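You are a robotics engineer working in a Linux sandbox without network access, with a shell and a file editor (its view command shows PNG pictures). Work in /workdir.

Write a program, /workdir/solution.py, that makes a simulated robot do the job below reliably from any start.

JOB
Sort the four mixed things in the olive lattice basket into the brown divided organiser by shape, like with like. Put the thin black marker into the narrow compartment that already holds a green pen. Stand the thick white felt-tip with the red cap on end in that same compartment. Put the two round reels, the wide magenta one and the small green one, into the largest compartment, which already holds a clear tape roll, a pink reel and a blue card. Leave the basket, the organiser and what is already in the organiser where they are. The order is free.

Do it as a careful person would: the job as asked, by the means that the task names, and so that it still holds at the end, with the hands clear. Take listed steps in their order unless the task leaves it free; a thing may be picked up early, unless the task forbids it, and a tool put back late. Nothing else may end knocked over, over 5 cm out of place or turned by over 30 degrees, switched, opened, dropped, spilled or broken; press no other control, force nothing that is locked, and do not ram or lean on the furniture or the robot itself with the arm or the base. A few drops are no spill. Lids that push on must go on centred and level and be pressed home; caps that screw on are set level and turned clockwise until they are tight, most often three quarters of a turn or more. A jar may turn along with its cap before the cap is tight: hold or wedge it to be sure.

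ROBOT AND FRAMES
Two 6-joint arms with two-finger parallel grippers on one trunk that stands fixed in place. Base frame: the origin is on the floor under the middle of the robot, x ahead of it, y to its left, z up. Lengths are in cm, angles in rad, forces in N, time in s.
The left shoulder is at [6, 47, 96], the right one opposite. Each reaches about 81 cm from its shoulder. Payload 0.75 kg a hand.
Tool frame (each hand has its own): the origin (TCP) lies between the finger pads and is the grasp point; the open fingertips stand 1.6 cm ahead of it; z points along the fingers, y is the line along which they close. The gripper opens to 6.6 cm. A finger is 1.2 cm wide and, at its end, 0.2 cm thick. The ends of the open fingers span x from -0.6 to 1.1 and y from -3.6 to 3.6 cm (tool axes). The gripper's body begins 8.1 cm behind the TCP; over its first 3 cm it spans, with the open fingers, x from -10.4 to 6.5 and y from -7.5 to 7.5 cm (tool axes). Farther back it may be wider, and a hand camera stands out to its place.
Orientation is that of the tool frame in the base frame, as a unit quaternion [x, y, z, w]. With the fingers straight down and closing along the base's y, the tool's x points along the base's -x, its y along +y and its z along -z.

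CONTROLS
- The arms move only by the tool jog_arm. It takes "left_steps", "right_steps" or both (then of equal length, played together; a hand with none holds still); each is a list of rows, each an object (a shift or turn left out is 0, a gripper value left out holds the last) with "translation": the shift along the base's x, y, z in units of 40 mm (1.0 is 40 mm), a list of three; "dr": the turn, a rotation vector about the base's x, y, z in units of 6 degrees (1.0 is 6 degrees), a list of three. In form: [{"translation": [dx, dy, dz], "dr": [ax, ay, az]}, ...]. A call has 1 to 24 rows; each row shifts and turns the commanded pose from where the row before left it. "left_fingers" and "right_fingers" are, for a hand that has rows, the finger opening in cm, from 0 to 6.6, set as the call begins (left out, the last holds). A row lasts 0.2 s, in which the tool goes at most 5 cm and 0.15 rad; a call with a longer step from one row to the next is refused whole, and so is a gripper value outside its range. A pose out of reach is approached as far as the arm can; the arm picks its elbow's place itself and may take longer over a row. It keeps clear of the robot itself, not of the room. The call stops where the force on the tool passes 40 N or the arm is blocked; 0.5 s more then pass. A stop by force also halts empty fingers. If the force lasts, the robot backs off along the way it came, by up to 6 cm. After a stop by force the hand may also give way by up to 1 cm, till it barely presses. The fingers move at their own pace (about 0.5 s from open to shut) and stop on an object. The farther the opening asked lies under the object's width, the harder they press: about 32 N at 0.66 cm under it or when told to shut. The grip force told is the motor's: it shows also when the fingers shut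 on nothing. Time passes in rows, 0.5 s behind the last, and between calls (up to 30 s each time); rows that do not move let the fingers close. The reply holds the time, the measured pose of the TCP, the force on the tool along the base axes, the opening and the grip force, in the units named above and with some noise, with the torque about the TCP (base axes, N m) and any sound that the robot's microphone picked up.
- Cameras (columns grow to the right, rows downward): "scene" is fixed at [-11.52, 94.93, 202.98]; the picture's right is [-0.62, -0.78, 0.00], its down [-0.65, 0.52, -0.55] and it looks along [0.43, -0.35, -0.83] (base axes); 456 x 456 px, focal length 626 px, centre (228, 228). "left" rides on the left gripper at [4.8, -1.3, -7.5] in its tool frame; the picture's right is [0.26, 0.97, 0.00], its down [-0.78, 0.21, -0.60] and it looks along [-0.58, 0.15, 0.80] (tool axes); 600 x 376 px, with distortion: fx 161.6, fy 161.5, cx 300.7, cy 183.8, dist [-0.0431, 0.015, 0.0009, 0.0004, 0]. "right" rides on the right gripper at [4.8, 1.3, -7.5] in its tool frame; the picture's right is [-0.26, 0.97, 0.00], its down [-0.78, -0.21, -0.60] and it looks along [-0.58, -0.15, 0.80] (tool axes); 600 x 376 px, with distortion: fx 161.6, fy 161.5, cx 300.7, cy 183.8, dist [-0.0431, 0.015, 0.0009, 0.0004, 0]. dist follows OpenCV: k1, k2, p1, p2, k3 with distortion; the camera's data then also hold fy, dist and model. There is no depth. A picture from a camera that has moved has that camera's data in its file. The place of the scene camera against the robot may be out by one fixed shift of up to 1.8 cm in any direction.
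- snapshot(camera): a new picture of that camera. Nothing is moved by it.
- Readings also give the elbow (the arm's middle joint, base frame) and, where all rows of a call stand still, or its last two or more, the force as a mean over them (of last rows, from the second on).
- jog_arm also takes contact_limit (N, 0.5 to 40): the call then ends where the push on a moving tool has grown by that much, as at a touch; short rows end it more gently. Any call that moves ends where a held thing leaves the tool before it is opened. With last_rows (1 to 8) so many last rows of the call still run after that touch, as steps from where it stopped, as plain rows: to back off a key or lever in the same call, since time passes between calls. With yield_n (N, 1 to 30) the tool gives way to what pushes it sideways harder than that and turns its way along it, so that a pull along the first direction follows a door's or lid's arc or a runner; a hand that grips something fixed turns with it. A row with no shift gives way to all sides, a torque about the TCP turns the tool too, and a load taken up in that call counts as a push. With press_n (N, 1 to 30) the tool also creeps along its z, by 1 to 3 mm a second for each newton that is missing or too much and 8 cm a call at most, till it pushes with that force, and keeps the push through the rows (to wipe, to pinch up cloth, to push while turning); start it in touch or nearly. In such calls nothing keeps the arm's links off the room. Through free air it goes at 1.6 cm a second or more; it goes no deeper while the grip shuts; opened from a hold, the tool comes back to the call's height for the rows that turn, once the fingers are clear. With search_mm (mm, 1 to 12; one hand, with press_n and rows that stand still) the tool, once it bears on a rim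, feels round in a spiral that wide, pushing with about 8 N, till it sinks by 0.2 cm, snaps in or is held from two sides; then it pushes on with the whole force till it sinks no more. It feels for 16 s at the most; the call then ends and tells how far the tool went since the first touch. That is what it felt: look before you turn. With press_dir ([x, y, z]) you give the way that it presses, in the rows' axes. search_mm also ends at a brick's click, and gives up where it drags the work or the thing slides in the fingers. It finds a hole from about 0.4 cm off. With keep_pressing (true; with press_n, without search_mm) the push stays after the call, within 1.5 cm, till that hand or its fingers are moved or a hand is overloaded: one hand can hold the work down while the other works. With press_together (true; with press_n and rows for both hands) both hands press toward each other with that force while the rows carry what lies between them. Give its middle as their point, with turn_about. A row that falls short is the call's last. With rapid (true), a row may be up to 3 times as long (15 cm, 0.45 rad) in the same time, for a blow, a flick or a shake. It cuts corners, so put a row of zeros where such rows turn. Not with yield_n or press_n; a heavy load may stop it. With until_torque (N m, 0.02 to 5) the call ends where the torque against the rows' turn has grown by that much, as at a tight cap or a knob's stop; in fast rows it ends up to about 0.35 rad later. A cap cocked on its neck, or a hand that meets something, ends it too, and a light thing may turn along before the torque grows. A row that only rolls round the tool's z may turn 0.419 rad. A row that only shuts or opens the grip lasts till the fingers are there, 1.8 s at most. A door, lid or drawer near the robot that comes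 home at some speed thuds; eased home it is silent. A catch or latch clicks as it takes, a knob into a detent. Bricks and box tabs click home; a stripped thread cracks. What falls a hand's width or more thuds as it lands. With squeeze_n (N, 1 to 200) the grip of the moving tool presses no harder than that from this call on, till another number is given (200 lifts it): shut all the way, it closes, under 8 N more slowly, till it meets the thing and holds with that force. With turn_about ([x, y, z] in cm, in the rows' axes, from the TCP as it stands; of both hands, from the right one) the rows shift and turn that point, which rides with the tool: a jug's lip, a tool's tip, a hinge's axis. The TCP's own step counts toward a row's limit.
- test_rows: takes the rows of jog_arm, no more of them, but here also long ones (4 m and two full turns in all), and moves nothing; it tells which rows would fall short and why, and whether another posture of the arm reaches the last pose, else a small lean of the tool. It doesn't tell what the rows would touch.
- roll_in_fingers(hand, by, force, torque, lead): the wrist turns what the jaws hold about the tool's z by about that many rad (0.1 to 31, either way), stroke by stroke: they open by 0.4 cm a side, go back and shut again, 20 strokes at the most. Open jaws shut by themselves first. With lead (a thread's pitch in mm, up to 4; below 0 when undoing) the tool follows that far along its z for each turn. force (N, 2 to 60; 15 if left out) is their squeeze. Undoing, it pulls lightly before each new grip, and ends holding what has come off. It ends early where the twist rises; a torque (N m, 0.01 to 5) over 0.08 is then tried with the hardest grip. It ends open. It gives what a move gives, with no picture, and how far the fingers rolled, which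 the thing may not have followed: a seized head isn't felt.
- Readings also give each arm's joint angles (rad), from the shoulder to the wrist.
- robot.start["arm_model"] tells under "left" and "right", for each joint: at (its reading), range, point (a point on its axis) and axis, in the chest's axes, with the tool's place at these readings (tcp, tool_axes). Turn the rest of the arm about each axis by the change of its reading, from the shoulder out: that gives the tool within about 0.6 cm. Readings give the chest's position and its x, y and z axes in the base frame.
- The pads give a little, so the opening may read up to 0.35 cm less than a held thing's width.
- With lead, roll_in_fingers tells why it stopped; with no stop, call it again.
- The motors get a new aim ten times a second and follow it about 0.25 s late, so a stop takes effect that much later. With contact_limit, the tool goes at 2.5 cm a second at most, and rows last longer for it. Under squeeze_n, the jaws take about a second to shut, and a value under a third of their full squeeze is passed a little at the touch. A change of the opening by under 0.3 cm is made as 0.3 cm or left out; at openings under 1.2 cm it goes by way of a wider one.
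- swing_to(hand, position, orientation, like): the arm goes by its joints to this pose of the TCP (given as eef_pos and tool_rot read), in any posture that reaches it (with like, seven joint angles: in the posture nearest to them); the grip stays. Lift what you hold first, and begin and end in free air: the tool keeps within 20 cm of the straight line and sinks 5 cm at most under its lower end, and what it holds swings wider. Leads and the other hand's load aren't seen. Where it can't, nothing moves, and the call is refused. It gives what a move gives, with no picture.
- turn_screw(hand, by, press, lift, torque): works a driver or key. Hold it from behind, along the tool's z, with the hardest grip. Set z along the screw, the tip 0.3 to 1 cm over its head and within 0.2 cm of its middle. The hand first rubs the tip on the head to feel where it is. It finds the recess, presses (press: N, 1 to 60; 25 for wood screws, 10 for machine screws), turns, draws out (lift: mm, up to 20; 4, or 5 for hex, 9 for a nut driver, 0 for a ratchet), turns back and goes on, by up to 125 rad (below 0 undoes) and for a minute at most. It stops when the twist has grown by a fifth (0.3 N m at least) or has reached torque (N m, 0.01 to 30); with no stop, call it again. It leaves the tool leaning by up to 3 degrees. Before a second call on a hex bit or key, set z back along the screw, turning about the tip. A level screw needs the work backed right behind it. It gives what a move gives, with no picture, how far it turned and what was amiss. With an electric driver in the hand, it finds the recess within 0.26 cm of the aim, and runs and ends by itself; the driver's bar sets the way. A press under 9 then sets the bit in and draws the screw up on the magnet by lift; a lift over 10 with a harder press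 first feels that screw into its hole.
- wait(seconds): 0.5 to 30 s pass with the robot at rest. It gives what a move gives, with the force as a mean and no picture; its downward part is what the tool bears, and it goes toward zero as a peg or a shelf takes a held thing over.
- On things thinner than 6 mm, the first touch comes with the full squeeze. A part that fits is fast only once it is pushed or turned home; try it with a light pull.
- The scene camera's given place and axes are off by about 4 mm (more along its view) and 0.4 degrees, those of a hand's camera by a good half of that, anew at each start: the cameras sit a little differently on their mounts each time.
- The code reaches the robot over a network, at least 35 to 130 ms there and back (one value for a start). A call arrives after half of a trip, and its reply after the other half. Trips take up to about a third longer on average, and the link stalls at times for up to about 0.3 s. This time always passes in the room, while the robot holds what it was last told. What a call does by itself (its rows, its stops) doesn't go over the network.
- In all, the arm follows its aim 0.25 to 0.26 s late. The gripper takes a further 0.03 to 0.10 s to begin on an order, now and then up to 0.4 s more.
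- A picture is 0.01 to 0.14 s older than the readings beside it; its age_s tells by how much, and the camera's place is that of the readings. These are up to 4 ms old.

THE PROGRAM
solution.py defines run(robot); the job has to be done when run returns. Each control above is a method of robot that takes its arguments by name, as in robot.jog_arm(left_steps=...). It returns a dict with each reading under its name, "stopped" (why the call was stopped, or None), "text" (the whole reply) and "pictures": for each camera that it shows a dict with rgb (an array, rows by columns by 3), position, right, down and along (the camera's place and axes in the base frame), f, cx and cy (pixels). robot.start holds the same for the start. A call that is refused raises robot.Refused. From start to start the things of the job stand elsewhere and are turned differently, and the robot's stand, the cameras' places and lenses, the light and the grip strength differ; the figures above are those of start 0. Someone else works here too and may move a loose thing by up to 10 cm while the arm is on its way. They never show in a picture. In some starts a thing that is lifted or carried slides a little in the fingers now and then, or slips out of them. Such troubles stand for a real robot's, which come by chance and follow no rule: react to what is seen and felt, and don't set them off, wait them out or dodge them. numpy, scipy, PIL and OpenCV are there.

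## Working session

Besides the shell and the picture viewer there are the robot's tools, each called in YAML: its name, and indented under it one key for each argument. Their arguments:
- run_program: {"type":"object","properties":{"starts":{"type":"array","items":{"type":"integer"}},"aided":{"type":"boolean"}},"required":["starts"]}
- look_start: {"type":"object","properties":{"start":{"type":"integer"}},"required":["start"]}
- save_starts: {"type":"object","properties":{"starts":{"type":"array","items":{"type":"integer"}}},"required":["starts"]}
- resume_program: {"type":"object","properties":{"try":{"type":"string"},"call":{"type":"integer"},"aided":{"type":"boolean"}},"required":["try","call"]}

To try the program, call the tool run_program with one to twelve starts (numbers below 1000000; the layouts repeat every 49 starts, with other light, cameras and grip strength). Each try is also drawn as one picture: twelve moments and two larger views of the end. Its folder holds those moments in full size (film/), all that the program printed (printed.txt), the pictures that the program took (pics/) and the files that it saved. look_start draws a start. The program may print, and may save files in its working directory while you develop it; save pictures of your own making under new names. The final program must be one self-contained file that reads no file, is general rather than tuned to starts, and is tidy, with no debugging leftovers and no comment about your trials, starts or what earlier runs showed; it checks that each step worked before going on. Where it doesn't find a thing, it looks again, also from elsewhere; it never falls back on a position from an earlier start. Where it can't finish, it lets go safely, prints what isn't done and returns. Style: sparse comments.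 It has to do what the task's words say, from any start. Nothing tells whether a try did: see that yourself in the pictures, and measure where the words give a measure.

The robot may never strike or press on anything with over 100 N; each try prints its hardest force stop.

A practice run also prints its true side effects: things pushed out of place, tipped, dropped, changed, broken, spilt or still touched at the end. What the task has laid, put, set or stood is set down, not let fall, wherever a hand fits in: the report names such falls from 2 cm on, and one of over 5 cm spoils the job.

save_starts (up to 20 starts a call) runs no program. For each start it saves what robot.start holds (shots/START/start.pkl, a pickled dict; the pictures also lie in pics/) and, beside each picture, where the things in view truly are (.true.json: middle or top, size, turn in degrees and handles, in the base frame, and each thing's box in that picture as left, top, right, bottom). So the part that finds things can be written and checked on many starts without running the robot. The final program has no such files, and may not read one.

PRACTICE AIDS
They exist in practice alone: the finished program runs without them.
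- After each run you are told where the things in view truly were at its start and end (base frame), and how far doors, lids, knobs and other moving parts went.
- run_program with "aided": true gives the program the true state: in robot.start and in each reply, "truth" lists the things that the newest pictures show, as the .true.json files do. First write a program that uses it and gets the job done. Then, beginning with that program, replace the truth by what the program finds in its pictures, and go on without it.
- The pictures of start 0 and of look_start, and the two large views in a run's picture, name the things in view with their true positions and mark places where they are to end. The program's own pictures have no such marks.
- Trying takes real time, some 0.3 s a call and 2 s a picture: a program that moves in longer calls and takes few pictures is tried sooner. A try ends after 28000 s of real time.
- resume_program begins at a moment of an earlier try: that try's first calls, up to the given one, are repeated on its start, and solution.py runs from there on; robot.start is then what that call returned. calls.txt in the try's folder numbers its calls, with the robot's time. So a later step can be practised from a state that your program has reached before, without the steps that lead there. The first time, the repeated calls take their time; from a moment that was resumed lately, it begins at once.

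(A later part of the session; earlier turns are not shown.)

```bash
cd /workdir && cat src/g_search.py src/h_arm.py
```

```text
# ---------------------------------------------------------------- searching a picture

CELL = 0.5
MAP = np.stack(np.meshgrid(np.arange(5, 105, CELL), np.arange(-125, 125, CELL), indexing="ij"), -1)


def map_cells(p):
    cell = np.rint((p[..., :2] - MAP[0, 0]) / CELL).astype(int)
    cell = np.clip(cell, 0, np.array(MAP.shape[:2]) - 1)
    return cell[..., 0], cell[..., 1]


def balanced(view):
    """The picture in shares of its brightest colourless surface."""
    rgb = cv2.GaussianBlur(view.rgb, (0, 0), 0.6)
    low = rgb.min(axis=2)
    return rgb / np.median(rgb[low >= np.percentile(low, 92)], axis=0)


def from_above(view, z):
    """The balanced colours of the level z on the map, and where they are in sight."""
    p = on_level(MAP, z)
    return sample(balanced(view), view.project(p)), view.sees(p)


def bare(rgb):
    """Where a map shows plain pale surface, lit or in shadow."""
    low, high = rgb.min(axis=2), rgb.max(axis=2)
    rough = cv2.morphologyEx(low, cv2.MORPH_BLACKHAT, np.ones((5, 5), np.uint8)) > 0.12
    return (low > np.maximum(0.78 * high, 0.3)) & (cv2.blur(np.float32(rough), (5, 5)) < 0.15)


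def peaks(score, apart, count):
    score, found = score.copy(), []
    for _ in range(count):
        found.append(np.unravel_index(np.argmax(score), score.shape))
        cv2.circle(score, (int(found[-1][1]), int(found[-1][0])), int(apart), -9, -1)
    return found


def disc_mean(img, weight, inner, outer):
    r = np.arange(-outer, outer + CELL, CELL)
    r = np.hypot(r, r[:, None])
    kernel = np.float32((r >= inner) & (r <= outer))
    weight = np.float32(weight)
    return cv2.filter2D(np.float32(img) * weight, -1, kernel) / (cv2.filter2D(weight, -1, kernel) + 0.2 * kernel.sum())


def container_seeds(view, count=6):
    """Middles of the busy patches of a container's size that have bare surface round them."""
    rgb, seen = from_above(view, TABLE + 3)
    busy = ~bare(rgb)
    score = disc_mean(busy, seen, 0, 10) * disc_mean(~busy, seen, 13, 17)
    score[np.hypot(MAP[..., 0] - 6, np.abs(MAP[..., 1]) - 47) > 78] = 0
    score[box_gap(on_level(MAP, TABLE), *TRUNK) < 6] = 0
    return [MAP[cell] for cell in peaks(score, 8 / CELL, count)]


def container_guesses(view, item, count=4):
    """Poses at which the container's outline meets the most edges; near its last place, if it had one."""
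    middle = np.r_[(item.outline.min(axis=0) + item.outline.max(axis=0)) / 2, 0]
    shifts = np.array(list(itertools.product(np.arange(-5, 5.1, 0.5), repeat=2)))
    slopes = np.dstack([cv2.GaussianBlur(g, (0, 0), 1.0) * view.free[..., None] for g in view.slope])
    around = np.array(list(itertools.product((-10, 0, 10), repeat=2)))
    seeds = container_seeds(view) if item.pose is None else apply(item.pose, middle)[:2] + around
    guesses = []
    for seed, yaw in itertools.product(seeds, np.radians(np.arange(0, 360, 6))):
        at = flat_pose(*seed, yaw) @ pose(-middle)
        edges = item.edges(apply(inv(at), view.place[:3, 3]))
        edges.keep(slice(None, None, 3))
        uv = view.project(apply(at, edges.p))
        t = unit(view.project(apply(at, edges.p + 0.05 * edges.t)) - uv)
        moved = view.project(at_height(seed + shifts, TABLE + 4)) - view.project(np.r_[seed, TABLE + 4])
        cell = np.clip(np.rint(uv + moved[:, None]).astype(int), 0, np.array(slopes.shape[1::-1]) - 1)
        weights = np.c_[edges.colour * t[:, 1:], -edges.colour * t[:, :1]]
        score = np.clip(np.einsum("snc,nc->sn", slopes[cell[..., 1], cell[..., 0]], weights), -0.02, 0.06).mean(axis=1)
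        guesses.append((score.max(), shifted(at, np.r_[shifts[np.argmax(score)], 0])))
    best = []
    for _, at in sorted(guesses, key=lambda g: -g[0]):
        if len(best) < count and all(np.abs(gap(at, other) / (2, 2, 1, 1, 1, 0.25)).max() > 1 for other in best):
            best.append(at)
    return best


def tint_of(view, tint):
    """How strongly each pixel has this tint, from 0 to 1."""
    r, g, b = np.moveaxis(np.log(balanced(view) + 0.05), 2, 0)
    return np.clip({"magenta": np.minimum(r, b + 0.2) - g,
                    "green": 1.3 * (g - r),
                    "red": 1.2 * (r - g - 1.5 * np.abs(b - g)),
                    "black": -0.6 * (r + 0.4 + 0.3 * np.maximum(r - b - 0.3, 0))}[tint], 0, 1)


def patches(view, thing, middle, reach, height, count=4):
    """Contrast, middle and direction of the places that look most like the thing's coloured patch."""
    step = 0.2
    tint = tint_of(view, thing.tint)
    across, along = (np.array(thing.patch) / step).astype(int)
    grid = np.stack(np.meshgrid(*[np.arange(-reach, reach, step)] * 2, indexing="ij"), -1)
    turns = np.radians(np.arange(0, 180, 10 if along > across else 180))
    scores, spots = [], []
    for turn in turns:
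        p = apply(flat_pose(*middle, turn), on_level(grid, height + 1.4))
        uv = view.project(p)
        seen = np.float32(sample(view.free, uv) > 0.99)
        level = sample(tint, uv) * seen

        def mean(rows, columns):
            return cv2.blur(level, (columns, rows)) / np.maximum(cv2.blur(seen, (columns, rows)), 0.6)

        around = [np.roll(mean(along, 3), side * (across // 2 + 4), 1) for side in (1, -1)]
        around += [np.roll(mean(4, across), side * (along // 2 + 5), 0) for side in (1, -1)]
        scores.append(mean(int(0.85 * along), int(0.75 * across)) - (np.max(around, 0) + np.mean(around, 0)) / 2)
        spots.append(p[..., :2])
    found = []
    for score, p, turn in zip(scores, spots, turns):
        found += [(score[cell], p[cell], heading(turn)) for cell in peaks(score, 2 / step, count)]
    best = []
    for patch in sorted(found, key=lambda f: -f[0]):
        if patch[0] > 0.08 and all(np.linalg.norm(patch[1] - other[1]) > 3 for other in best):
            best.append(patch)
    return best[:count]


# ---------------------------------------------------------------- moving an arm

class Trouble(Exception):
    """A step did not go as planned."""


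class Slipped(Trouble):
    pass


class Arm:
    """A joint rests behind its aim by its friction, so each aim leads by the lag last seen in that direction."""
    LAG = np.array([[-0.004, 0.005, -0.004, -0.005, -0.006, -0.005], [0.004, 0.035, 0.012, 0.004, 0.006, 0.005]])
    LAG_RANGE = np.array([[-0.016, -0.012, -0.024, -0.025, -0.025, -0.02], [0.016, 0.075, 0.035, 0.025, 0.025, 0.02]])
    LEAST_STEP = np.array([0.0008, 0.002, 0.0015, 0.002, 0.002, 0.003])
    STILL = {"translation": [0, 0, 0]}

    def __init__(self, robot, name):
        self.robot, self.name = robot, name
        side = 1 if name == "left" else -1
        self.shoulder = np.array([6.0, 47.0 * side, 96.0])
        self.mirror = np.array([-side, 1, 1, -side, 1, -side])
        self.offset, self.lag = np.zeros(6), self.LAG.copy()
        self.held = self.hold = self.hold_seen = None
        self.read(robot.start)
        self.aim, self.synced = self.joints - self.lag.mean(axis=0), False
        self.home, self.looked_from = pose((28, 52 * side, 109), axes(heading(np.pi), -UP)), self.joints
        self.given_mount = inv(self.read_tool) @ View(robot.start["pictures"][name]).place
        self.mount, self.mount_fits = self.given_mount, []

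    def read(self, reply):
        self.joints = np.delete(reply[self.name + "_joint angles"], 2) * self.mirror
        self.width, self.squeeze = reply[self.name + "_gripper_width"], reply[self.name + "_finger_force"]
        self.bears = reply[self.name + "_ft_force"][2] > 12
        self.read_tool = pose(reply[self.name + "_eef_pos"],
                              Rotation.from_quat(reply[self.name + "_tool_rot"]).as_matrix())

    def read_camera(self, place):
        """Takes up what the arm has settled since its last move."""
        tool = place @ inv(self.given_mount)
        self.joints = self.joints + self.solve(tool) - self.solve(self.read_tool)
        self.read_tool = tool

    def nudge(self, d):
        self.offset = self.offset + d

    def tool(self):
        return forward(self.shoulder, self.joints + self.offset)

    def camera(self, joints, d=0):
        return forward(self.shoulder, joints + self.offset + d) @ self.mount

    def solve(self, tool):
        return backward(self.shoulder, tool)

    def hulls(self):
        tool = self.tool()
        q = self.joints + self.offset
        elbow = self.shoulder + UPPER_ARM * (turn_z(q[0]) @ turn_y(q[1] + UPPER_ARM_SLANT))[:, 2]
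        chain = [self.shoulder - 18 * UP, self.shoulder, elbow, apply(tool, -HAND * UP)]
        ball = corners((-4.5,) * 3, (4.5,) * 3)
        return ([np.r_[a + ball, b + ball] for a, b in zip(chain, chain[1:])]
                + [apply(tool, corners(*box)) for box in BODY]
                + [apply(tool, finger_sections(self.width, side).reshape(-1, 3)) for side in (1, -1)])

    def calibrate(self, view):
        """Corrects the camera's place on the hand by where it sees the fingertips."""
        d, match, cov = fit(view, lambda eye: fingertip_edges(self.width),
                            lambda d: inv(shifted(self.given_mount, d)), [0.25] * 3, tries=6)
        if match > 0.5:
            self.mount_fits.append(d)
            self.mount = shifted(self.given_mount, np.median(self.mount_fits, axis=0))

    def fit_hold(self, view, thing, hold, spread, tries):
        """The match and the pose, in the tool frame, of a thing expected at hold."""
        def placing(d):
            return inv(self.mount) @ nudged(pose(TIP), d) @ pose(-TIP) @ hold

        d, match, _ = fit(view, thing.edges, placing, spread, tries, reach=6)
        return match, self.mount @ placing(d)

    def sync(self):
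        """Makes the robot's own aim known. For free air only."""
        if not self.synced:
            tool = forward(self.shoulder, self.aim)
            try:
                self.read(self.robot.swing_to(hand=self.name, position=tool[:3, 3].tolist(),
                                              orientation=Rotation.from_matrix(tool[:3, :3]).as_quat().tolist(),
                                              like=np.insert(self.aim * self.mirror, 2, 0).tolist()))
            except self.robot.Refused:
                return
            self.synced = True

    def jog(self, rows, **options):
        try:
            reply = self.robot.jog_arm(**{self.name + "_steps": rows}, **options)
        except self.robot.Refused as refusal:
            raise Trouble(f"a move was refused ({refusal})")
        width = self.width
        self.read(reply)
        if reply["stopped"]:
            self.aim, self.synced = self.joints.copy(), False
        if self.held and not options and self.width < 0.5 * width:
            raise Slipped(f"the {self.held.name} slipped out")
        if reply["stopped"]:
            raise Trouble(f"the arm was stopped ({reply['stopped']})")

    def fingers(self, width):
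        """The fingers' own jolt can read as a force and stop the call, so it gets a second go."""
        order = {self.name + "_fingers": float(np.clip(width, 0, 6.6))}
        try:
            self.jog([self.STILL] * 5, **order)
        except Trouble:
            self.jog([self.STILL] * 5, **order)

    def rise(self, height):
        goal = shifted(self.tool(), height * UP)
        self.reach(goal if joint_room(self.solve(goal)) > 0 else self.tool() @ pose(-height * UP), tolerance=1, tries=1)

    def follow(self, path, pace=2.5):
        """Goes through these true joint angles, by at most pace (cm) a row."""
        at, lag, way = self.joints, self.joints - self.aim, np.zeros(6)
        aims = [self.aim]
        for q in path:
            step = np.where(np.abs(q - self.offset - at) > self.LEAST_STEP, q - self.offset - at, 0)
            way = np.where(step, np.sign(step), way)
            lag = np.where(step, np.where(step > 0, *self.lag), lag)
            if len(aims) == 1:
                aims.append(at - lag)
            at = at + step
            aims.append(at - lag)
        self.send(aims, pace)
        lag = np.clip(self.joints - self.aim, *self.LAG_RANGE)
        self.lag = np.where([way > 0, way < 0], lag, self.lag)

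    def send(self, aims, pace):
        rows, passed = [], []
        for a, b in zip(aims, aims[1:]):
            whole = gap(forward(self.shoulder, a), forward(self.shoulder, b))
            count = 1 + int(max(np.linalg.norm(whole[:3]) / pace, np.linalg.norm(whole[3:]) / 0.12))
            points = np.linspace(a, b, count + 1)
            for c, d in zip(points, points[1:]):
                step = gap(forward(self.shoulder, c), forward(self.shoulder, d))
                rows.append({"translation": (step[:3] / 4).tolist(), "dr": (step[3:] / np.radians(6)).tolist()})
                passed.append(d)
        for i in range(0, len(rows), 23):
            self.aim = passed[i:i + 23][-1]
            self.jog(rows[i:i + 23] + [self.STILL])
            if np.abs(self.joints - self.aim).max() > 0.15:
                self.aim, self.synced = self.joints - self.lag.mean(axis=0), False
                self.sync()
                raise Trouble("the arm fell short")

    def reach(self, tool, point=TIP, tolerance=0.1, tries=4):
        """Goes straight to a pose nearby and returns how far the point (tool frame) stays off its place."""
        def error(q):
            return gap(forward(self.shoulder, q) @ pose(point), tool @ pose(point)) * (1, 1, 1, 4, 4, 4)

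        for _ in range(tries):
            q = self.joints + self.offset
            left = error(q)
            if np.linalg.norm(left) < tolerance:
                break
            start, count = self.tool(), 1 + int(np.linalg.norm(left) / 1.2)
            path = [self.solve(nudged(start, gap(start, tool) * (i + 1) / count)) for i in range(count)]
            if min(map(joint_room, path)) < -0.12:
                raise Trouble("a pose is out of the arm's range")
            # The shoulder sticks and jumps, so the other joints make up for it where they can.
            free = np.delete(np.eye(6), 1, axis=0)
            jac = np.stack([(left - error(q + 1e-4 * e)) / 1e-4 for e in free], 1)
            spared = q + np.linalg.solve(jac.T @ jac + 2 * np.eye(5), jac.T @ left) @ free
            if count == 1 and (abs(path[0][1] - q[1]) < 0.005 or np.linalg.norm(error(spared)) < 0.8 * tolerance):
                path = [spared]
            self.follow(path, pace=1.2)
            if self.bears and left[2] < 0:
                # It has come down on something: stay there, but stop pressing.
                self.send([self.aim, self.joints - self.lag.mean(axis=0)], 1.2)
                break
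        return error(self.joints + self.offset)[:3]


class SceneCamera:
    name, joints = "scene", None

    def __init__(self, robot):
        self.place = View(robot.start["pictures"]["scene"]).place

    def nudge(self, d):
        self.place = nudged(self.place, d)

    def camera(self, joints, d=np.zeros(6)):
        return nudged(self.place, d)
```

```bash
cd /workdir && cat src/i_room.py src/j_plan.py
```

```text
# ---------------------------------------------------------------- looking at the room

SNUG = np.array([0.1, 0.06, 0.1, 0.03, 0.025, 0.02])
SLID = np.array([0.7, 0.15, 0.7, 0.1, 0.25, 0.06])


class Room:
    def __init__(self, robot):
        self.robot = robot
        self.arms = [Arm(robot, "left"), Arm(robot, "right")]
        self.scene = SceneCamera(robot)
        self.organiser, self.basket, self.things = Organiser(), Basket(), [MagentaReel(), GreenReel(), FeltTip(), Marker()]
        self.items = [self.organiser, self.basket] + self.things
        self.belief = Belief(self.arms + [self.scene] + self.items)
        self.belief.loosen([0.9] * 3 + [0.006] * 3, self.scene)
        for arm in self.arms:
            self.belief.restart(arm, reading_errors())
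        self.clutter = self.top = None

    def lying(self, *but):
        return [item for item in self.items
                if item.pose is not None and item not in but and all(item is not arm.held for arm in self.arms)]

    def gap(self, p, *but):
        return np.min([box_gap(p, *TRUNK)] + [item.gap(p) for item in self.lying(*but)], axis=0)

    def clutter_gap(self, p):
        return both(self.clutter[map_cells(p)], p[..., 2] - TABLE - 13)

    def floor_at(self, xy):
        return TABLE + max([0] + [box.floor for box in self.lying(*self.things) if box.covers(xy)])

    def nearest_arm(self, p):
        return min(self.arms, key=lambda arm: np.linalg.norm(arm.shoulder[:2] - p[:2]))

    def view(self, owner):
        reply = self.robot.snapshot(camera=owner.name)
        view = View(reply["pictures"][owner.name])
        if owner is self.scene:
            view.attach(owner)
            view.hide([hull for arm in self.arms for hull in arm.hulls()] + [corners(*TRUNK)])
            return view
        owner.read_camera(view.given_place)
        travelled = np.sqrt(0.05 + np.abs(owner.joints - owner.looked_from).max())
        self.belief.loosen(travelled * np.radians([0.15, 0.2, 0.2, 0.5, 0.5, 0.5]), owner)
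        owner.looked_from = owner.joints
        if not owner.held and len(owner.mount_fits) < 7:
            owner.calibrate(view)
        view.attach(owner)
        blot_fingers(view, owner.width, owner.mount)
        if owner.held:
            self.see_held(view, owner)
        return view

    def ground_for(self, view, item):
        """The view without the containers' walls, if these could pass for the item."""
        return view.without([h for box in self.lying(*self.things) for h in box.placed_hulls()]) if item.dark else view

    def sight(self, view, item, tries, share=0.0):
        return self.belief.sight(self.ground_for(view, item), item, lambda p: self.gap(p, item), tries, share)

    def track(self, view, item, least=0.6):
        """Refines the item's pose. True if it is seen about where expected, None if that place is out of sight."""
        self.belief.loosen(0.02 * FLAT, item)
        seen = self.sight(view, item, 10)
        if seen is None:
            return None
        if seen.match < 0.9 and self.choose(view, item, [(0, item.pose, FLAT, 16)], max(seen.match + 0.08, least + 0.1)):
            return True
        if seen.match > least:
            self.belief.adopt(view, item, seen)
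        return bool(seen.match > least)

    def choose(self, view, item, guesses, least):
        """Takes the best of the guesses (bonus, pose, spread, tries) if the picture bears it out."""
        before, cov, found = item.pose, self.belief.cov.copy(), []
        for bonus, item.pose, spread, tries in guesses:
            self.belief.restart(item, np.diag(spread ** 2))
            seen = self.sight(view, item, tries, 0.42)
            if seen and seen.match > least:
                found.append((seen.match + bonus, item.pose, spread, seen))
        item.pose, self.belief.cov = before, cov
        if not found:
            return False
        _, guess, spread, seen = max(found, key=first)
        moved = before is None or not self.belief.expects(view, item, seen)
        if moved:
            item.pose = guess
            self.belief.restart(item, np.diag((spread + ANYWHERE) ** 2))
        contents = self.contents(item, before) if moved and before is not None else []
        self.belief.adopt(view, item, seen)
        for thing in contents:
            thing.pose = item.pose @ inv(before) @ thing.pose
            self.belief.loosen(0.3 * FLAT, thing)
        return True

    def contents(self, box, at):
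        return [thing for thing in self.lying(self.organiser, self.basket) if isinstance(box, Container)
                and box.covers(apply(box.pose @ inv(at), thing.pose[:3, 3]))]

    def find_container(self, view, box):
        other = self.basket if box is self.organiser else self.organiser
        plain = view.without(other.placed_hulls() if other.pose is not None else [])
        guesses = [(0, at, FLAT * (0.7, 0.7, 1, 1, 1, 0.5), 3) for at in container_guesses(plain, box)]
        return self.choose(view, box, guesses, 0.72)

    def spots(self, view, thing, middle, reach, level=0.0):
        """Patches of the thing's colour. A dark thing can only be told apart on the pale table top."""
        return [spot for spot in patches(self.ground_for(view, thing), thing, middle[:2], reach, level)
                if not thing.dark or self.top[map_cells(spot[1])] > 0]

    def stances(self, thing):
        return [(-0.05, self.organiser.pose @ at, 0.4 * ANYHOW, 24) for at in thing.stances]

    def find_thing(self, view, thing, middle, least=0.8):
        """Looks for the thing round the middle: lying flat, or else at any slant or in or on the organiser."""
        def possible(guesses):
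            return [guess for guess in guesses
                    if walls_gap(apply(inv(self.organiser.pose) @ guess[1], 0.6 * thing.points)).min() > -0.2]

        def slanted(spots):
            return possible((contrast - 0.05, at, ANYHOW, 16) for contrast, *spot in spots for at in thing.slanted(*spot))

        spots = [(contrast, xy, self.floor_at(xy), along) for contrast, xy, along in self.spots(view, thing, middle, 16)]
        flat = possible((contrast, at, FLAT * (0.6, 0.6, 1, 1, 1, 1), 6)
                        for contrast, *spot in spots for at in thing.lying(*spot))
        if self.choose(view, thing, flat, max(least, 0.85)):
            return True
        on_rim = [(contrast, xy, TABLE + RIM, along)
                  for contrast, xy, along in self.spots(view, thing, middle, 16, RIM)[:2] if self.organiser.covers(xy)]
        guesses = flat + slanted(spots[:2]) + self.stances(thing)
        return (self.choose(view, thing, guesses + slanted(on_rim), max(least, 0.85))
                or least < 0.85 and self.choose(view, thing, guesses, least))

    def find_settled(self, view, thing):
        """Looks for the thing where it should have come to rest; a faint match counts if it is nowhere else."""
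        frame = self.organiser.pose
        guesses = [(-0.1 * i, frame @ at, spread, 24)
                   for i, (at, spread) in enumerate(thing.settled(inv(frame) @ thing.pose, self.support(thing)[0]))]
        return (self.choose(view, thing, guesses + self.stances(thing), 0.6)
                or self.find_thing(view, thing, thing.pose[:3, 3], 0.85) or self.choose(view, thing, guesses, 0.4))

    def stowed(self, thing):
        """Whether the thing's low end is down in its compartment."""
        if thing not in self.lying():
            return False
        ends = apply(inv(self.organiser.pose) @ thing.pose, [UP * thing.length / 2, -UP * thing.length / 2])
        low = ends[np.argmin(ends[:, 2])]
        return polygon_gap(low, thing.compartment) < 0.3 and low[2] < RIM - 2

    def way_out(self, thing):
        return thing.pose[:3, 2] * np.sign(thing.pose[2, 2]) if isinstance(thing, Pen) and self.stowed(thing) else UP

    def support(self, thing):
        """The height and the place, in the organiser, of what the thing is to rest on."""
        for other in self.things:
            if other is not thing and isinstance(other, Reel) and isinstance(thing, Reel) and self.stowed(other):
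                at = inv(self.organiser.pose) @ other.pose
                if at[2, 3] < FLOOR + 1.5:
                    return apply(at, other.points)[:, 2].max(), at[:2, 3]
        return FLOOR, thing.target[0]

    def see_held(self, view, arm):
        """Measures how the held thing sits in the fingers, then takes it out of the view."""
        thing = arm.held
        points = apply(arm.tool() @ arm.hold, thing.points)
        before_organiser = view.sees(points) & ~view.without(self.organiser.placed_hulls()).sees(points)
        if not (thing.dark and before_organiser.any()):
            match, hold = arm.fit_hold(view, thing, arm.hold, SNUG, 4)
            slid_match, slid = arm.fit_hold(view, thing, arm.hold, SLID, 24)
            if slid_match > max(0.8, 0.52 + 0.5 * match):
                match, hold = slid_match, slid
            if match > 0.7:
                arm.hold = hold
            arm.hold_seen = match > 0.45
        blot(view, apply(inv(arm.mount) @ arm.hold, thing.points))

    def map_table(self, view):
        """Notes how far each spot is inside the clear table top, and how far from whatever else stands there."""
        def depth(mask):
            return CELL * (cv2.distanceTransform(mask, cv2.DIST_L2, 5) - cv2.distanceTransform(1 - mask, cv2.DIST_L2, 5))

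        rgb, seen = from_above(view, TABLE)
        ground = on_level(MAP, TABLE)
        boxes = self.lying(*self.things)
        shown = sample(np.ones_like(view.free), view.project(ground)) > 0.99
        hidden = shown & ~view.without([h for box in boxes for h in box.placed_hulls(solid=True)], 5).sees(ground)
        pale = bare(rgb) & seen
        beyond = sum((pale & (rgb.min(axis=2) > 0.75))[map_cells(MAP * share)] for share in np.arange(0.3, 1, 0.02))
        clutter = np.uint8((beyond >= 4) & ~hidden & ~bare(rgb))
        self.clutter = -depth(cv2.morphologyEx(clutter, cv2.MORPH_OPEN, np.ones((7, 7))))
        smooth = cv2.blur(rgb, (3, 3))
        top = np.uint8(pale & (smooth[..., 0] < 1.05 * smooth[..., 2]))
        if boxes:
            cells = map_cells(np.concatenate([apply(box.pose, at_height(box.outline, 0)) for box in boxes]))
            cv2.fillConvexPoly(top, cv2.convexHull(np.int32(cells[::-1]).T.copy()), 1)
            parts = cv2.connectedComponents(top, connectivity=4)[1]
            top = np.uint8(parts == parts[map_cells(boxes[0].pose[:3, 3])])
            top |= hidden & cv2.fillConvexPoly(top.copy(), cv2.convexHull(cv2.findNonZero(top)), 1)
        self.top = depth(cv2.morphologyEx(top, cv2.MORPH_CLOSE, np.ones((7, 7))))


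# ---------------------------------------------------------------- planning

HOVER = 7.0
TOO_RISKY = 25.0
# A way into the organiser: the tool's orientation and the leading point's places there, and the hold it is meant for.
Descent = namedtuple("Descent", "cost turn places hold")


def risk(clearance):
    return np.exp(np.minimum((0.3 - clearance) / 0.15, 30))


def strain(arm, tools):
    """The cost of being near a joint's limit, or so stretched that friction reads as a large force."""
    joints = np.array([arm.solve(tool) for tool in tools])
    room = min(map(joint_room, joints))
    stretch = np.interp(joints[:, 2].min(), (0.4, 0.7, 0.85, 1.1), (5, 2.3, 0.6, 0))
    return 2 * np.exp(-room / 0.08) + stretch if room > 0 else np.inf


def hand_risk(room, tool, width, *but):
    body = apply(tool, BODY_POINTS)
    return (risk(room.gap(apply(tool, finger_points(round(width, 1))), *but).min())
            + risk(min(room.gap(body).min(), body[:, 2].min() - TABLE) - 0.5)
            + 3 / (1 + np.exp(room.clutter_gap(body).min() / 1.5)))


def reach_cost(arm, tool, *ways_out):
    return strain(arm, [tool] + [shifted(tool, HOVER * way) for way in (UP, *ways_out)])


def standing_risk(room, tool, opening, *but):
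    return max(hand_risk(room, shifted(tool, lift * UP), opening, *but) for lift in (0, 1.5))


def spread_out(cost):
    """The least cost of getting to each cell by a small step aside."""
    for axis in (0, 1):
        padded = np.pad(np.swapaxes(cost, 0, axis), ((3, 3), (0, 0)), constant_values=np.inf)
        cost = np.swapaxes(np.min([padded[i:len(padded) - 6 + i] + 0.002 * (i - 3) ** 2 for i in range(7)], 0), 0, axis)
    return cost


class Lowering:
    """Finds the roomiest way down into a thing's compartment, with the hand's orientation kept."""
    LEVEL, ABOVE = 3, 9.8

    def __init__(self, room, thing):
        self.room, self.thing, self.costs = room, thing, {}
        box = room.organiser
        field = box.field
        self.support, target = room.support(thing)
        for other in room.things:
            if other is not thing and room.stowed(other) and isinstance(other, Pen):
                at = inv(other.pose) @ box.pose
                field = np.minimum(field, box.tabulate(lambda p: other.own_gap(apply(at, p)) - other.berth))
        # Gaps for the thing and for the fingers. The ribbon lies loose on the rim and gets the widest berth.
        self.fields = np.minimum(field, box.ribbon_field - 0.1), np.minimum(field - 0.1, box.ribbon_field - 0.35)
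        x, y = [np.arange(lo, hi, box.STEP) for lo, hi in zip(*thing.window)]
        self.cells = np.stack(np.meshgrid(x, y, indexing="ij"), -1)
        self.drops = np.arange(0.15, self.ABOVE - self.support, self.LEVEL * box.STEP)
        self.off_target = 0.5 * np.sum((self.cells - target) ** 2, axis=2, keepdims=True) / thing.target[1] ** 2

    def end_cost(self, base):
        """The cost of letting go at each cell and level, if the lowest level has the leading point at base."""
        fall = self.drops - self.drops[0] + base[2] - self.support - self.thing.rest
        return self.off_target + np.interp(fall, self.thing.falls, self.thing.fall_costs, right=np.inf)

    def clearance(self, parts, levels):
        """The least gap of the thing's and the fingers' points, for each cell of the window and each level."""
        box = self.room.organiser
        least = np.full(self.cells.shape[:2] + (levels,), 3, np.float32)
        nx, ny, _ = least.shape
        for points, field in zip(parts, self.fields):
            cells = np.rint((points + np.r_[self.cells[0, 0], 0] - box.CORNER) / box.STEP).astype(int)
            cells[:, 2] = np.maximum(cells[:, 2], 0)
            for i, j, k in cells[np.all((cells >= 0) & (cells < np.array(field.shape) - (nx, ny, 0)), axis=1)]:
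                block = field[i:i + nx, j:j + ny, k:k + self.LEVEL * levels:self.LEVEL]
                np.minimum(least[..., :block.shape[2]], block, out=least[..., :block.shape[2]])
        return least

    def way_down(self, parts, base):
        costs = 0.25 * risk(self.clearance(parts, len(self.drops)))
        for level in range(len(self.drops) - 2, -1, -1):
            costs[..., level] += spread_out(costs[..., level + 1])
        total = costs + self.end_cost(base)
        *cell, end = np.unravel_index(np.argmin(total), total.shape)
        places = []
        for level in range(end, len(self.drops)):
            if places:
                steps = (self.cells - self.cells[tuple(cell)]) / self.room.organiser.STEP
                aside = np.where(np.abs(steps).max(axis=2) < 3.5, 0.002 * np.sum(steps ** 2, axis=2), np.inf)
                cell = np.unravel_index(np.argmin(costs[..., level] + aside), aside.shape)
            places.insert(0, np.r_[self.cells[tuple(cell)], self.drops[level] - self.drops[0]])
        return total.min(), np.array(places)

    def tool(self, turn, place, hold):
        return self.room.organiser.pose @ pose(place, turn) @ pose(-self.thing.lead(hold))

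    def plan(self, arm, hold, width, shortlist=8):
        thing = self.thing
        width = round(width + thing.release, 1)
        own = apply(hold, thing.points) - thing.lead(hold)
        fingers = finger_points(width) - thing.lead(hold)
        options = []
        for turn, cost in thing.attitudes(hold):
            base = (self.support + self.drops[0] - (own @ turn[2]).min()) * UP
            end = self.tool(turn, base + np.r_[thing.target[0], 0], hold)
            cost += strain(arm, [end, shifted(end, self.drops[-1] * UP)])
            if cost < TOO_RISKY and end[2, 2] < -0.1:
                parts = [points @ turn.T + base for points in (own, fingers)]
                low = [points[points[:, 2] < 9][::2] for points in parts]
                rough = np.min(risk(self.clearance(low, 9)) + self.end_cost(base)[..., :9])
                rough += risk(self.room.gap(apply(end, BODY_POINTS[::4]) + UP).min())
                options.append((cost + rough, cost, turn, base, parts))
        best = Descent(np.inf, None, None, hold)
        for _, cost, turn, base, parts in sorted(options, key=first)[:shortlist]:
            way_cost, places = self.way_down(parts, base)
            tools = [self.tool(turn, place, hold) for place in places[::-3] + base]
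            cost += way_cost + strain(arm, tools) + max(hand_risk(self.room, t, width, *self.room.items) for t in tools)
            if cost < best.cost:
                best = Descent(cost, turn, places + base, hold)
        return best

    def cost(self, arm, grip):
        hold = inv(grip.tool) @ self.thing.pose
        axis = hold[:3, 2] * np.sign(hold[:3, 2] @ (1, 2, 4))
        key = (arm.name,) + tuple(np.round(np.r_[hold[:3, 3], 2 * axis], 1))
        if key not in self.costs:
            self.costs[key] = self.plan(arm, hold, grip.width, shortlist=4).cost
        return self.costs[key]


def best_grip(room, thing, lowering=None, limit=TOO_RISKY):
    """The cheapest (cost, arm, grip); with a lowering, the way into the compartment counts too."""
    best = limit, None, None
    arms = [arm for arm in room.arms if np.linalg.norm(thing.pose[:3, 3] - arm.shoulder) < 84]
    slant = [room.way_out(thing)] if room.stowed(thing) else []
    options = [(grip.cost + reach_cost(arm, grip.tool, *slant), arm, grip) for grip in thing.grips() for arm in arms]
    for cost, arm, grip in sorted(options, key=first):
        if cost + 0.3 > best[0]:
            break
        cost += standing_risk(room, grip.tool, grip.opening)
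        if lowering and cost < best[0]:
            cost += lowering.cost(arm, grip)
        best = min(best, (cost, arm, grip), key=first)
    return best


def best_layby(room, lowering, arm, hold, width):
    """The cheapest (cost, tool pose) at which to lay the thing down, so that it can be taken better."""
    thing, best = lowering.thing, (2 * TOO_RISKY, None)
    between = (room.basket.pose[:3, 3] + room.organiser.pose[:3, 3]) / 2
    spots = [xy for xy in MAP[::4, ::4][room.top[::4, ::4] > 3] if not room.organiser.covers(xy)
             and (room.basket.covers(xy) or np.linalg.norm(xy - between[:2]) < 24)]
    spots.sort(key=lambda xy: np.linalg.norm(xy - between[:2]) - 20 * room.basket.covers(xy))
    kept, tried = thing.pose, set()
    for xy, turn in itertools.product(spots, np.radians(np.arange(0, 360, 20))):
        at = flat_pose(*xy, turn, room.floor_at(xy)) @ thing.level(hold)
        tool, points = shifted(at @ inv(hold), 0.25 * UP), apply(at, thing.points)
        key = tuple(np.round(np.r_[xy, at[:3, 2]], 1))
        if key in tried or room.top[map_cells(points)].min() < 1.8:
            continue
        cost = reach_cost(arm, tool) + risk(room.gap(points, thing).min() - 0.4)
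        limit = min(best[0] - thing.par, 4) if best[0] > thing.par + 6 else 2
        if cost < limit:
            cost += standing_risk(room, tool, width + thing.release, thing)
        if cost < limit:
            tried.add(key)
            thing.pose = at
            later, taker, grip = best_grip(room, thing, lowering, min(best[0] - cost - 0.1, TOO_RISKY))
            if taker:
                rolled = [shifted(grip.tool, 0.8 * heading(a)) for a in np.arange(4) * np.pi / 2]
                later += min(max(standing_risk(room, t, grip.opening, thing) for t in rolled), 2)
                best = min(best, (cost + later, tool), key=first)
                if best[0] < thing.par + 1.5:
                    break
    thing.pose = kept
    return best


def against_table(room, arm, tool):
    """A pose near this one from which the camera sees the held thing against the bare table."""
    def cost(t):
        eye = apply(t, arm.mount[:3, 3])
        ends = apply(t @ arm.hold, arm.held.ends)
        ground = eye + (ends - eye) * (TABLE - eye[2]) / np.minimum(ends[:, 2:] - eye[2], -0.1)
        sight = np.linspace(ends, ground, 12).reshape(-1, 3)
        dim = (room.top[map_cells(ground)].min() < 2 or room.gap(sight).min() < 2
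               or any(room.organiser.covers(p) for p in ground))
        return 4 * dim + strain(arm, [t]) + hand_risk(room, t, arm.width) + 0.02 * apart(arm.tool(), t)

    return min((shifted(tool, r * heading(a) + 2 * UP) for r in (7, 12, 18) for a in np.arange(12) * np.pi / 6), key=cost)


def route(room, arm, goal):
    """Joint angles along a way to the goal that keeps the hand and what it holds above everything."""
    start = arm.tool()
    begin, end = arm.solve(start), arm.solve(goal)
    points = [BODY_POINTS[::3], finger_points(round(arm.width, 1))[::3]]
    middle = arm.hold[:3, 3] if arm.held else TIP
    points = np.concatenate(points + ([apply(arm.hold, arm.held.points[::3])] if arm.held else []))

    def clearance(tool):
        p = apply(tool, points)
        return min(room.gap(p).min(), p[:, 2].min() - TABLE, room.clutter_gap(p).min() + 1)

    def raised(tool, lift):
        wrist = apply(tool, -HAND * UP) + lift * UP - arm.shoulder
        reach = np.sqrt(max(59.6 ** 2 - wrist[2] ** 2, 0))
        return shifted(tool, lift * UP - unit(wrist * (1, 1, 0)) * max(np.hypot(*wrist[:2]) - reach, 0))

    count = 2 + int(max(np.abs(end - begin).max() / 0.1, np.linalg.norm(gap(start, goal)[:3]) / 2))
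    shares = np.linspace(0, 1, count)
    margins = np.min([np.full(count, 2.5), clearance(start) - 0.3 + 0.5 * np.arange(count),
                      clearance(goal) - 0.3 + 0.5 * np.arange(count)[::-1]], axis=0)
    for straight in (1, 0.5, 0):
        tools = [forward(arm.shoulder, begin + s * (end - begin)) for s in shares]
        tools = [shifted(t, straight * ((1 - s) * apply(start, middle) + s * apply(goal, middle) - apply(t, middle)))
                 for t, s in zip(tools, shares)]
        needs = [next((lift for lift in range(24) if clearance(shifted(t, lift * UP)) > m), 24)
                 for t, m in zip(tools, margins)]
        lifts = np.max(needs - 0.7 * np.maximum(np.abs(np.arange(count)[:, None] - np.arange(count)) - 1, 0), axis=1)
        steps = ([(start, lift) for lift in np.arange(0, lifts[0], 2)] + list(zip(tools, lifts))
                 + [(goal, lift) for lift in np.arange(0, lifts[-1], 2)[::-1]])
        path = np.array([arm.solve(raised(*step)) for step in steps])
        if min(map(joint_room, path)) > min(joint_room(begin), 0) - 0.08 and np.abs(np.diff(path, axis=0)).max() < 0.45:
            return path[1:]
    raise Trouble("there is no way for the hand")
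```

```bash
cd /workdir && cat src/k_job.py; grep CHECK runs/025_start27/debug.txt | tail -1; grep CHECK runs/025_start29/debug.txt | tail -1; ls runs/025_start27/film
```

```text
# ---------------------------------------------------------------- the job

SCAN = [(45, 47), (45, -47), (40, 15), (40, -15), (35, 75), (35, -75), (60, 35), (60, -35), (58, 65), (58, -65)]


class Job:
    def __init__(self, robot):
        self.room = Room(robot)
        self.placed = set()
        self.last_place, self.doubted = {}, {}

    # -- getting about

    def park(self, *arms):
        for arm in arms:
            if apart(arm.tool(), arm.home) > 8:
                arm.sync()
                arm.follow(route(self.room, arm, arm.home))

    def travel(self, arm, goal):
        self.park(*[other for other in self.room.arms if other is not arm])
        arm.sync()
        arm.follow(route(self.room, arm, goal))

    def overlook(self, p, turn=0.0, by=None):
        """A picture from above the point."""
        options = []
        for arm, lean in itertools.product([by] if by else self.room.arms, np.arange(0, 1.1, 0.1)):
            out = unit(np.r_[p[:2] - arm.shoulder[:2], 0])
            z = out * np.sin(lean) - UP * np.cos(lean)
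            tool = pose(np.r_[p[:2] - 20 * z[:2], TABLE + 19], axes(rot(turn * UP) @ -out, z))
            options.append((strain(arm, [tool]) + lean + 0.003 * apart(arm.tool(), tool), arm, tool))
        cost, arm, tool = min(options, key=first)
        if np.isinf(cost):
            return None
        self.travel(arm, tool)
        if arm.width < 6 and not arm.held:
            arm.fingers(6.6)
        return self.room.view(arm)

    # -- finding

    def container_views(self):
        room = self.room
        self.park(*room.arms)
        yield room.view(room.scene)
        for spot in SCAN:
            yield self.overlook(np.array(spot))
            yield room.view(room.scene)

    def verify(self, box):
        above = self.overlook(box.pose[:3, 3])
        return above and (self.room.track(above, box, 0.7) or self.room.find_container(above, box))

    def find_container(self, box, *at_hand):
        for view in itertools.chain(at_hand, self.container_views()):
            if view and self.room.find_container(view, box) and self.verify(box):
                return
        raise Trouble(f"the {box.name} is not to be found")

    def survey(self, p, turn=0.0, by=None):
        """A picture from above the point, with the containers near it checked."""
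        room, view = self.room, self.overlook(p, turn, by)
        for box in (room.organiser, room.basket):
            if view and np.linalg.norm(box.pose[:2, 3] - p[:2]) < 16 and room.track(view, box) is False:
                self.find_container(box, view)
                view = self.overlook(p, turn, by)
        return view

    def places_to_search(self, thing):
        room = self.room
        near = self.last_place.get(thing, room.basket.pose[:3, 3])
        yield from (near, room.basket.pose[:3, 3], room.organiser.pose[:3, 3])
        self.park(*room.arms)
        for _, xy, _ in room.spots(room.view(room.scene), thing, near, 30)[:2]:
            yield xy
        for a in np.arange(5) * 0.4 * np.pi:
            yield near + 17 * heading(a)

    def find(self, thing):
        room, thing.pose = self.room, None
        for least, turn in ((0.8, 0.0), (0.7, 1.3)):
            for place in self.places_to_search(thing):
                view = self.survey(place, turn)
                if view and room.find_thing(view, thing, place, least):
                    self.update(view, place)
                if thing.pose is not None:
                    return
        raise Trouble(f"the {thing.name} is not to be found")

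    def update(self, view, place):
        """Checks on the loose things round the place."""
        room = self.room
        for thing in room.things:
            if thing in self.placed or thing is view.owner.held:
                continue
            if thing.pose is not None and np.linalg.norm(thing.pose[:2, 3] - place[:2]) < 14:
                if room.track(view, thing, 0.7) is False:
                    thing.pose = None
            if thing.pose is None:
                room.find_thing(view, thing, place, 0.85)
            if thing.pose is not None:
                self.last_place[thing] = thing.pose[:3, 3]

    # -- handling

    def confirm(self, view, item, least):
        """Makes sure that the item is still in its place. A doubt that a survey has cleared is not raised again."""
        before = item.pose
        if item in self.doubted and np.linalg.norm(gap(self.doubted[item], before)[:3]) < 0.7:
            least = 0.3
        if self.room.track(view, item, least) is False or np.linalg.norm(gap(before, item.pose)[:3]) > 1.5:
            self.doubted[item] = before
            raise Trouble(f"the {item.name} seems to have been moved")

    def take(self, arm, thing, grip):
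        room = self.room
        self.travel(arm, shifted(grip.tool, HOVER * UP))
        arm.fingers(grip.opening)
        for lift in (HOVER, 3.0):
            arm.reach(shifted(grip.tool, lift * UP), tolerance=0.4, tries=2)
            view = room.view(arm)
            self.confirm(view, thing, 0.55)
            for other in room.lying(thing, room.organiser, *self.placed, *self.doubted):
                if lift == HOVER and other.gap(thing.pose[:3, 3]) < 6:
                    self.confirm(view, other, 0.45)
            grip = min(thing.grips(), key=lambda g: apart(g.tool, grip.tool) + abs(g.opening - grip.opening))
            if standing_risk(room, grip.tool, grip.opening) > TOO_RISKY:
                raise Trouble(f"the way to the {thing.name} is not free")
        arm.reach(shifted(grip.tool, 1.4 * UP), tolerance=0.15)
        short = arm.reach(grip.tool, tries=3)
        if np.linalg.norm(short) > 0.55:
            raise Trouble(f"the fingers did not get down round the {thing.name}")
        arm.fingers(0)
        if not -0.45 < arm.width - grip.width < 0.5:
            arm.fingers(grip.opening)
            raise Trouble(f"the fingers missed the {thing.name}")
        out = room.way_out(thing)
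        arm.held, arm.hold_seen, self.doubted = thing, True, {}
        if room.basket.covers(thing.pose[:3, 3]):
            room.belief.loosen((0.5, 0.5, 0, 0, 0, 0.01), room.basket, *room.contents(room.basket, room.basket.pose))
        arm.hold = shifted(inv(grip.tool) @ thing.pose, short @ grip.tool[:3, :3] * (1, 0, 1))
        arm.reach(shifted(grip.tool, HOVER * out), tolerance=1, tries=1)
        room.view(arm)

    def let_go(self, arm, floor):
        """Opens the fingers. A reel that clings to the finger in its hole is pressed off on the floor."""
        room, thing, tool, width = self.room, arm.held, arm.tool(), arm.width
        arm.held, thing.pose = None, tool @ arm.hold
        self.last_place[thing] = thing.pose[:3, 3]
        room.belief.loosen(0.5 * FLAT, thing)
        arm.fingers(width + 0.15 + thing.release)
        if not thing.clings:
            return
        hanging = shifted(arm.hold, (0, np.sign(arm.hold[1, 3]) * (arm.width - width) / 2, 0))
        drop = apply(thing.pose, thing.points)[:, 2].min() - floor
        for press in (0.3, 0.5, 0.7, 0.9):
            arm.reach(shifted(tool, UP), tolerance=0.3, tries=2)
            match, seen = arm.fit_hold(room.view(arm), thing, hanging, 2 * SNUG, 4)
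            if match < 0.7 or np.linalg.norm(gap(hanging, seen)[:3]) > 0.5:
                return
            arm.reach(shifted(tool, -(drop + press) * UP), tolerance=0.2, tries=2)

    def lay_down(self, arm, lowering):
        """Lays the held thing where it can be taken afresh."""
        room, thing = self.room, arm.held
        tool = best_layby(room, lowering, arm, arm.hold, arm.width)[1]
        if tool is None:
            tool = flat_pose(*room.basket.pose[:2, 3], 0, TABLE + 0.6) @ thing.level(arm.hold) @ inv(arm.hold)
            tool = min((pose(tool[:3, 3], rot(a * UP) @ tool[:3, :3]) for a in np.arange(12) * np.pi / 6),
                       key=lambda t: reach_cost(arm, t) + standing_risk(room, t, arm.width))
        self.travel(arm, shifted(tool, 4 * UP))
        view = room.view(arm)
        room.track(view, room.basket if room.basket.covers(tool[:3, 3]) else room.organiser)
        points = np.r_[apply(arm.hold, thing.points), finger_points(round(arm.width, 1))]
        floor = room.floor_at(tool[:3, 3])
        tool = shifted(tool, (floor + 0.1 - apply(tool, points)[:, 2].min()) * UP)
        arm.reach(shifted(tool, 1.4 * UP), tolerance=0.2)
        arm.reach(tool, tolerance=0.15, tries=2)
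        self.let_go(arm, floor)
        arm.reach(shifted(tool, 5 * UP), tolerance=1, tries=1)
        thing.pose = None

    def descend(self, arm, lowering, way, strict):
        """Lowers the held thing along the way and lets go. If anything is amiss it backs out and returns False."""
        room, thing = self.room, arm.held

        def go(level, tolerance=0.15, tries=4):
            tool = lowering.tool(way.turn, way.places[level], arm.hold)
            off = arm.reach(tool, thing.lead(arm.hold), tolerance, tries)
            landed = level >= last - 1 and -0.9 < off[2] < 0
            return np.linalg.norm(off[:2] if landed else off) < 0.45

        def look(for_organiser=strict):
            lost = room.track(room.view(arm), room.organiser, 0.7 if strict else 0.6) is False and for_organiser
            return not lost and np.abs(apply(arm.hold, thing.ends) - apply(way.hold, thing.ends)).max() < 0.6

        last = len(way.places) - 1
        levels = sorted({0, min(5, last), last, *range(7, last, 2)})
        if not look(for_organiser=True):
            return False
        for i, level in enumerate(levels):
            if not go(level) or level in (5, 9, 13) and not (look() and go(level)):
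                for back in levels[:i][::-1]:
                    go(back, 0.3, 2)
                return False
        tools = [lowering.tool(way.turn, way.places[level], arm.hold) for level in levels[-2::-1]]
        self.let_go(arm, TABLE + lowering.support)
        self.placed.add(thing)
        for tool in [arm.tool() @ pose(-4.5 * UP)] if isinstance(thing, Pen) else tools:
            if tool[2, 3] > arm.tool()[2, 3] + 0.3:
                arm.reach(tool, tolerance=0.35, tries=2)
        return True

    def stow(self, arm, lowering):
        room = self.room
        for tries in range(5):
            way = lowering.plan(arm, arm.hold, arm.width + 0.15)
            if way.cost > TOO_RISKY:
                break
            top = lowering.tool(way.turn, way.places[0], arm.hold)
            if arm.held.dark:
                self.travel(arm, against_table(room, arm, top))
                room.view(arm)
            if not arm.hold_seen:
                break
            self.travel(arm, top)
            if self.descend(arm, lowering, way, strict=tries < 2):
                return
            if room.track(room.view(arm), room.organiser, 0.7) is False:
                self.survey(room.organiser.pose[:3, 3], by=arm)
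        self.lay_down(arm, lowering)

    # -- the whole

    def check(self, newest):
        """Looks into the organiser, from several sides if need be, and strikes off what is not in its place."""
        room = self.room

        def accounted_for(thing, view):
            released = thing.pose
            if not thing.dark:
                covered = isinstance(thing, Reel) and thing is not newest
                return room.find_settled(view, thing) or covered
            # It does not show in the dark slot, so it is looked for round the organiser instead.
            outside = room.find_thing(view, thing, released[:3, 3], 0.9) and not room.organiser.covers(thing.pose[:3, 3])
            closer = self.survey(thing.pose[:3, 3], 0.6) if outside else None
            if not (closer and room.track(closer, thing, 0.8)):
                thing.pose = released
            return True

        unseen = [thing for thing in room.things if thing in self.placed]
        for spot, turn in (((-5, 0, 0), 0), ((-11, -2, 0), 0.9), ((-2, -1, 0), -0.9)):
            view = self.survey(apply(room.organiser.pose, spot), turn) if unseen else None
            unseen = [thing for thing in unseen if not (view and accounted_for(thing, view))]
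        for thing in unseen:
            thing.pose = None
        self.placed = set(filter(self.in_place, self.placed))

    def in_place(self, thing):
        return self.room.stowed(thing) and (not isinstance(thing, FeltTip) or abs(thing.pose[2, 2]) > 0.85)

    def sort_one(self, thing):
        room = self.room
        if thing.pose is not None:
            self.update(self.survey(thing.pose[:3, 3]), thing.pose[:3, 3])
        if thing.pose is None:
            self.find(thing)
        if self.in_place(thing):
            self.placed.add(thing)
            return
        lowering = Lowering(room, thing)
        cost, arm, grip = best_grip(room, thing, lowering)
        if cost > thing.par + 2.5:
            easiest, giver, handy = best_grip(room, thing)
            if giver and easiest + best_layby(room, lowering, giver, inv(handy.tool) @ thing.pose, handy.width)[0] < cost - 2:
                self.take(giver, thing, handy)
                return self.lay_down(giver, lowering)
        if arm is None:
            raise Trouble(f"there is no safe grip on the {thing.name}")
        if arm is not room.nearest_arm(room.organiser.pose[:3, 3]):
            self.survey(room.organiser.pose[:3, 3], by=arm)
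        self.take(arm, thing, grip)
        self.stow(arm, lowering)
        if thing in self.placed:
            self.check(thing)

    def recover(self):
        """Gets both hands empty and clear."""
        for arm in self.room.arms:
            thing = arm.held
            if thing and arm.width < 0.4:
                arm.held, thing.pose = None, None
                self.last_place[thing] = apply(arm.tool(), TIP)
            if not thing and arm.squeeze > 5:
                arm.fingers(arm.width + 1)
            if arm.tool()[2, 3] < TABLE + 12:
                arm.rise(6)
            if arm.held:
                self.lay_down(arm, Lowering(self.room, thing))

    def attempt(self, step, *arguments):
        try:
            step(*arguments)
            return True
        except Exception as trouble:
            print(f"Note: {trouble}.")
            return False

    def begin(self):
        room = self.room
        view = room.view(room.scene)
        found = [room.find_container(view, box) for box in (room.organiser, room.basket)]
        room.map_table(view)
        for box, seen in zip((room.organiser, room.basket), found):
            if not (seen and self.verify(box)):
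                box.pose = None
                self.find_container(box)
        room.map_table(view)

    def sort(self):
        room = self.room
        if self.attempt(self.begin):
            for rounds, thing in itertools.product((6, 4), room.things):
                for _ in range(rounds):
                    if thing not in self.placed and not self.attempt(self.sort_one, thing):
                        self.attempt(self.recover) or self.attempt(self.recover)
        for arm in room.arms:
            if arm.held:
                self.attempt(self.let_go, arm, room.floor_at(arm.tool()[:3, 3]))
            self.attempt(self.park, arm)


def run(robot):
    job = Job(robot)
    job.sort()
    for thing in job.room.things:
        if thing not in job.placed:
            print(f"Not done: the {thing.name} is not in its place.")
  319 c203 CHECK [('magenta', (array([-1.12, -0.58,  0.8 ]), 'yaw', -120.0, 'tilt', 0)), ('green', (array([-0.76, -0.32,  2.6 ]), 'yaw', 44.0, 'tilt', 0)), ('red', (array([-10.86,  -3.04,   6.8 ]), 'yaw', -98.0, 'tilt', 97)), ('black', (array([-9.98,  1.66,  2.7 ]), 'yaw', -68.0, 'tilt', 43))]
  323 c198 CHECK [('magenta', (array([-2.92, -0.68,  0.8 ]), 'yaw', -157.0, 'tilt', 0)), ('green', (array([-2.69, -0.09,  2.6 ]), 'yaw', 61.0, 'tilt', 0)), ('red', (array([-10.74,  -3.  ,   6.8 ]), 'yaw', -98.0, 'tilt', 96)), ('black', (array([-10.56,   1.42,   2.6 ]), 'yaw', -81.0, 'tilt', 114))]
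00_0s.png
01_16s.png
02_47s.png
03_72s.png
04_88s.png
05_108s.png
06_134s.png
07_159s.png
08_195s.png
09_242s.png
10_287s.png
11_325s.png
```

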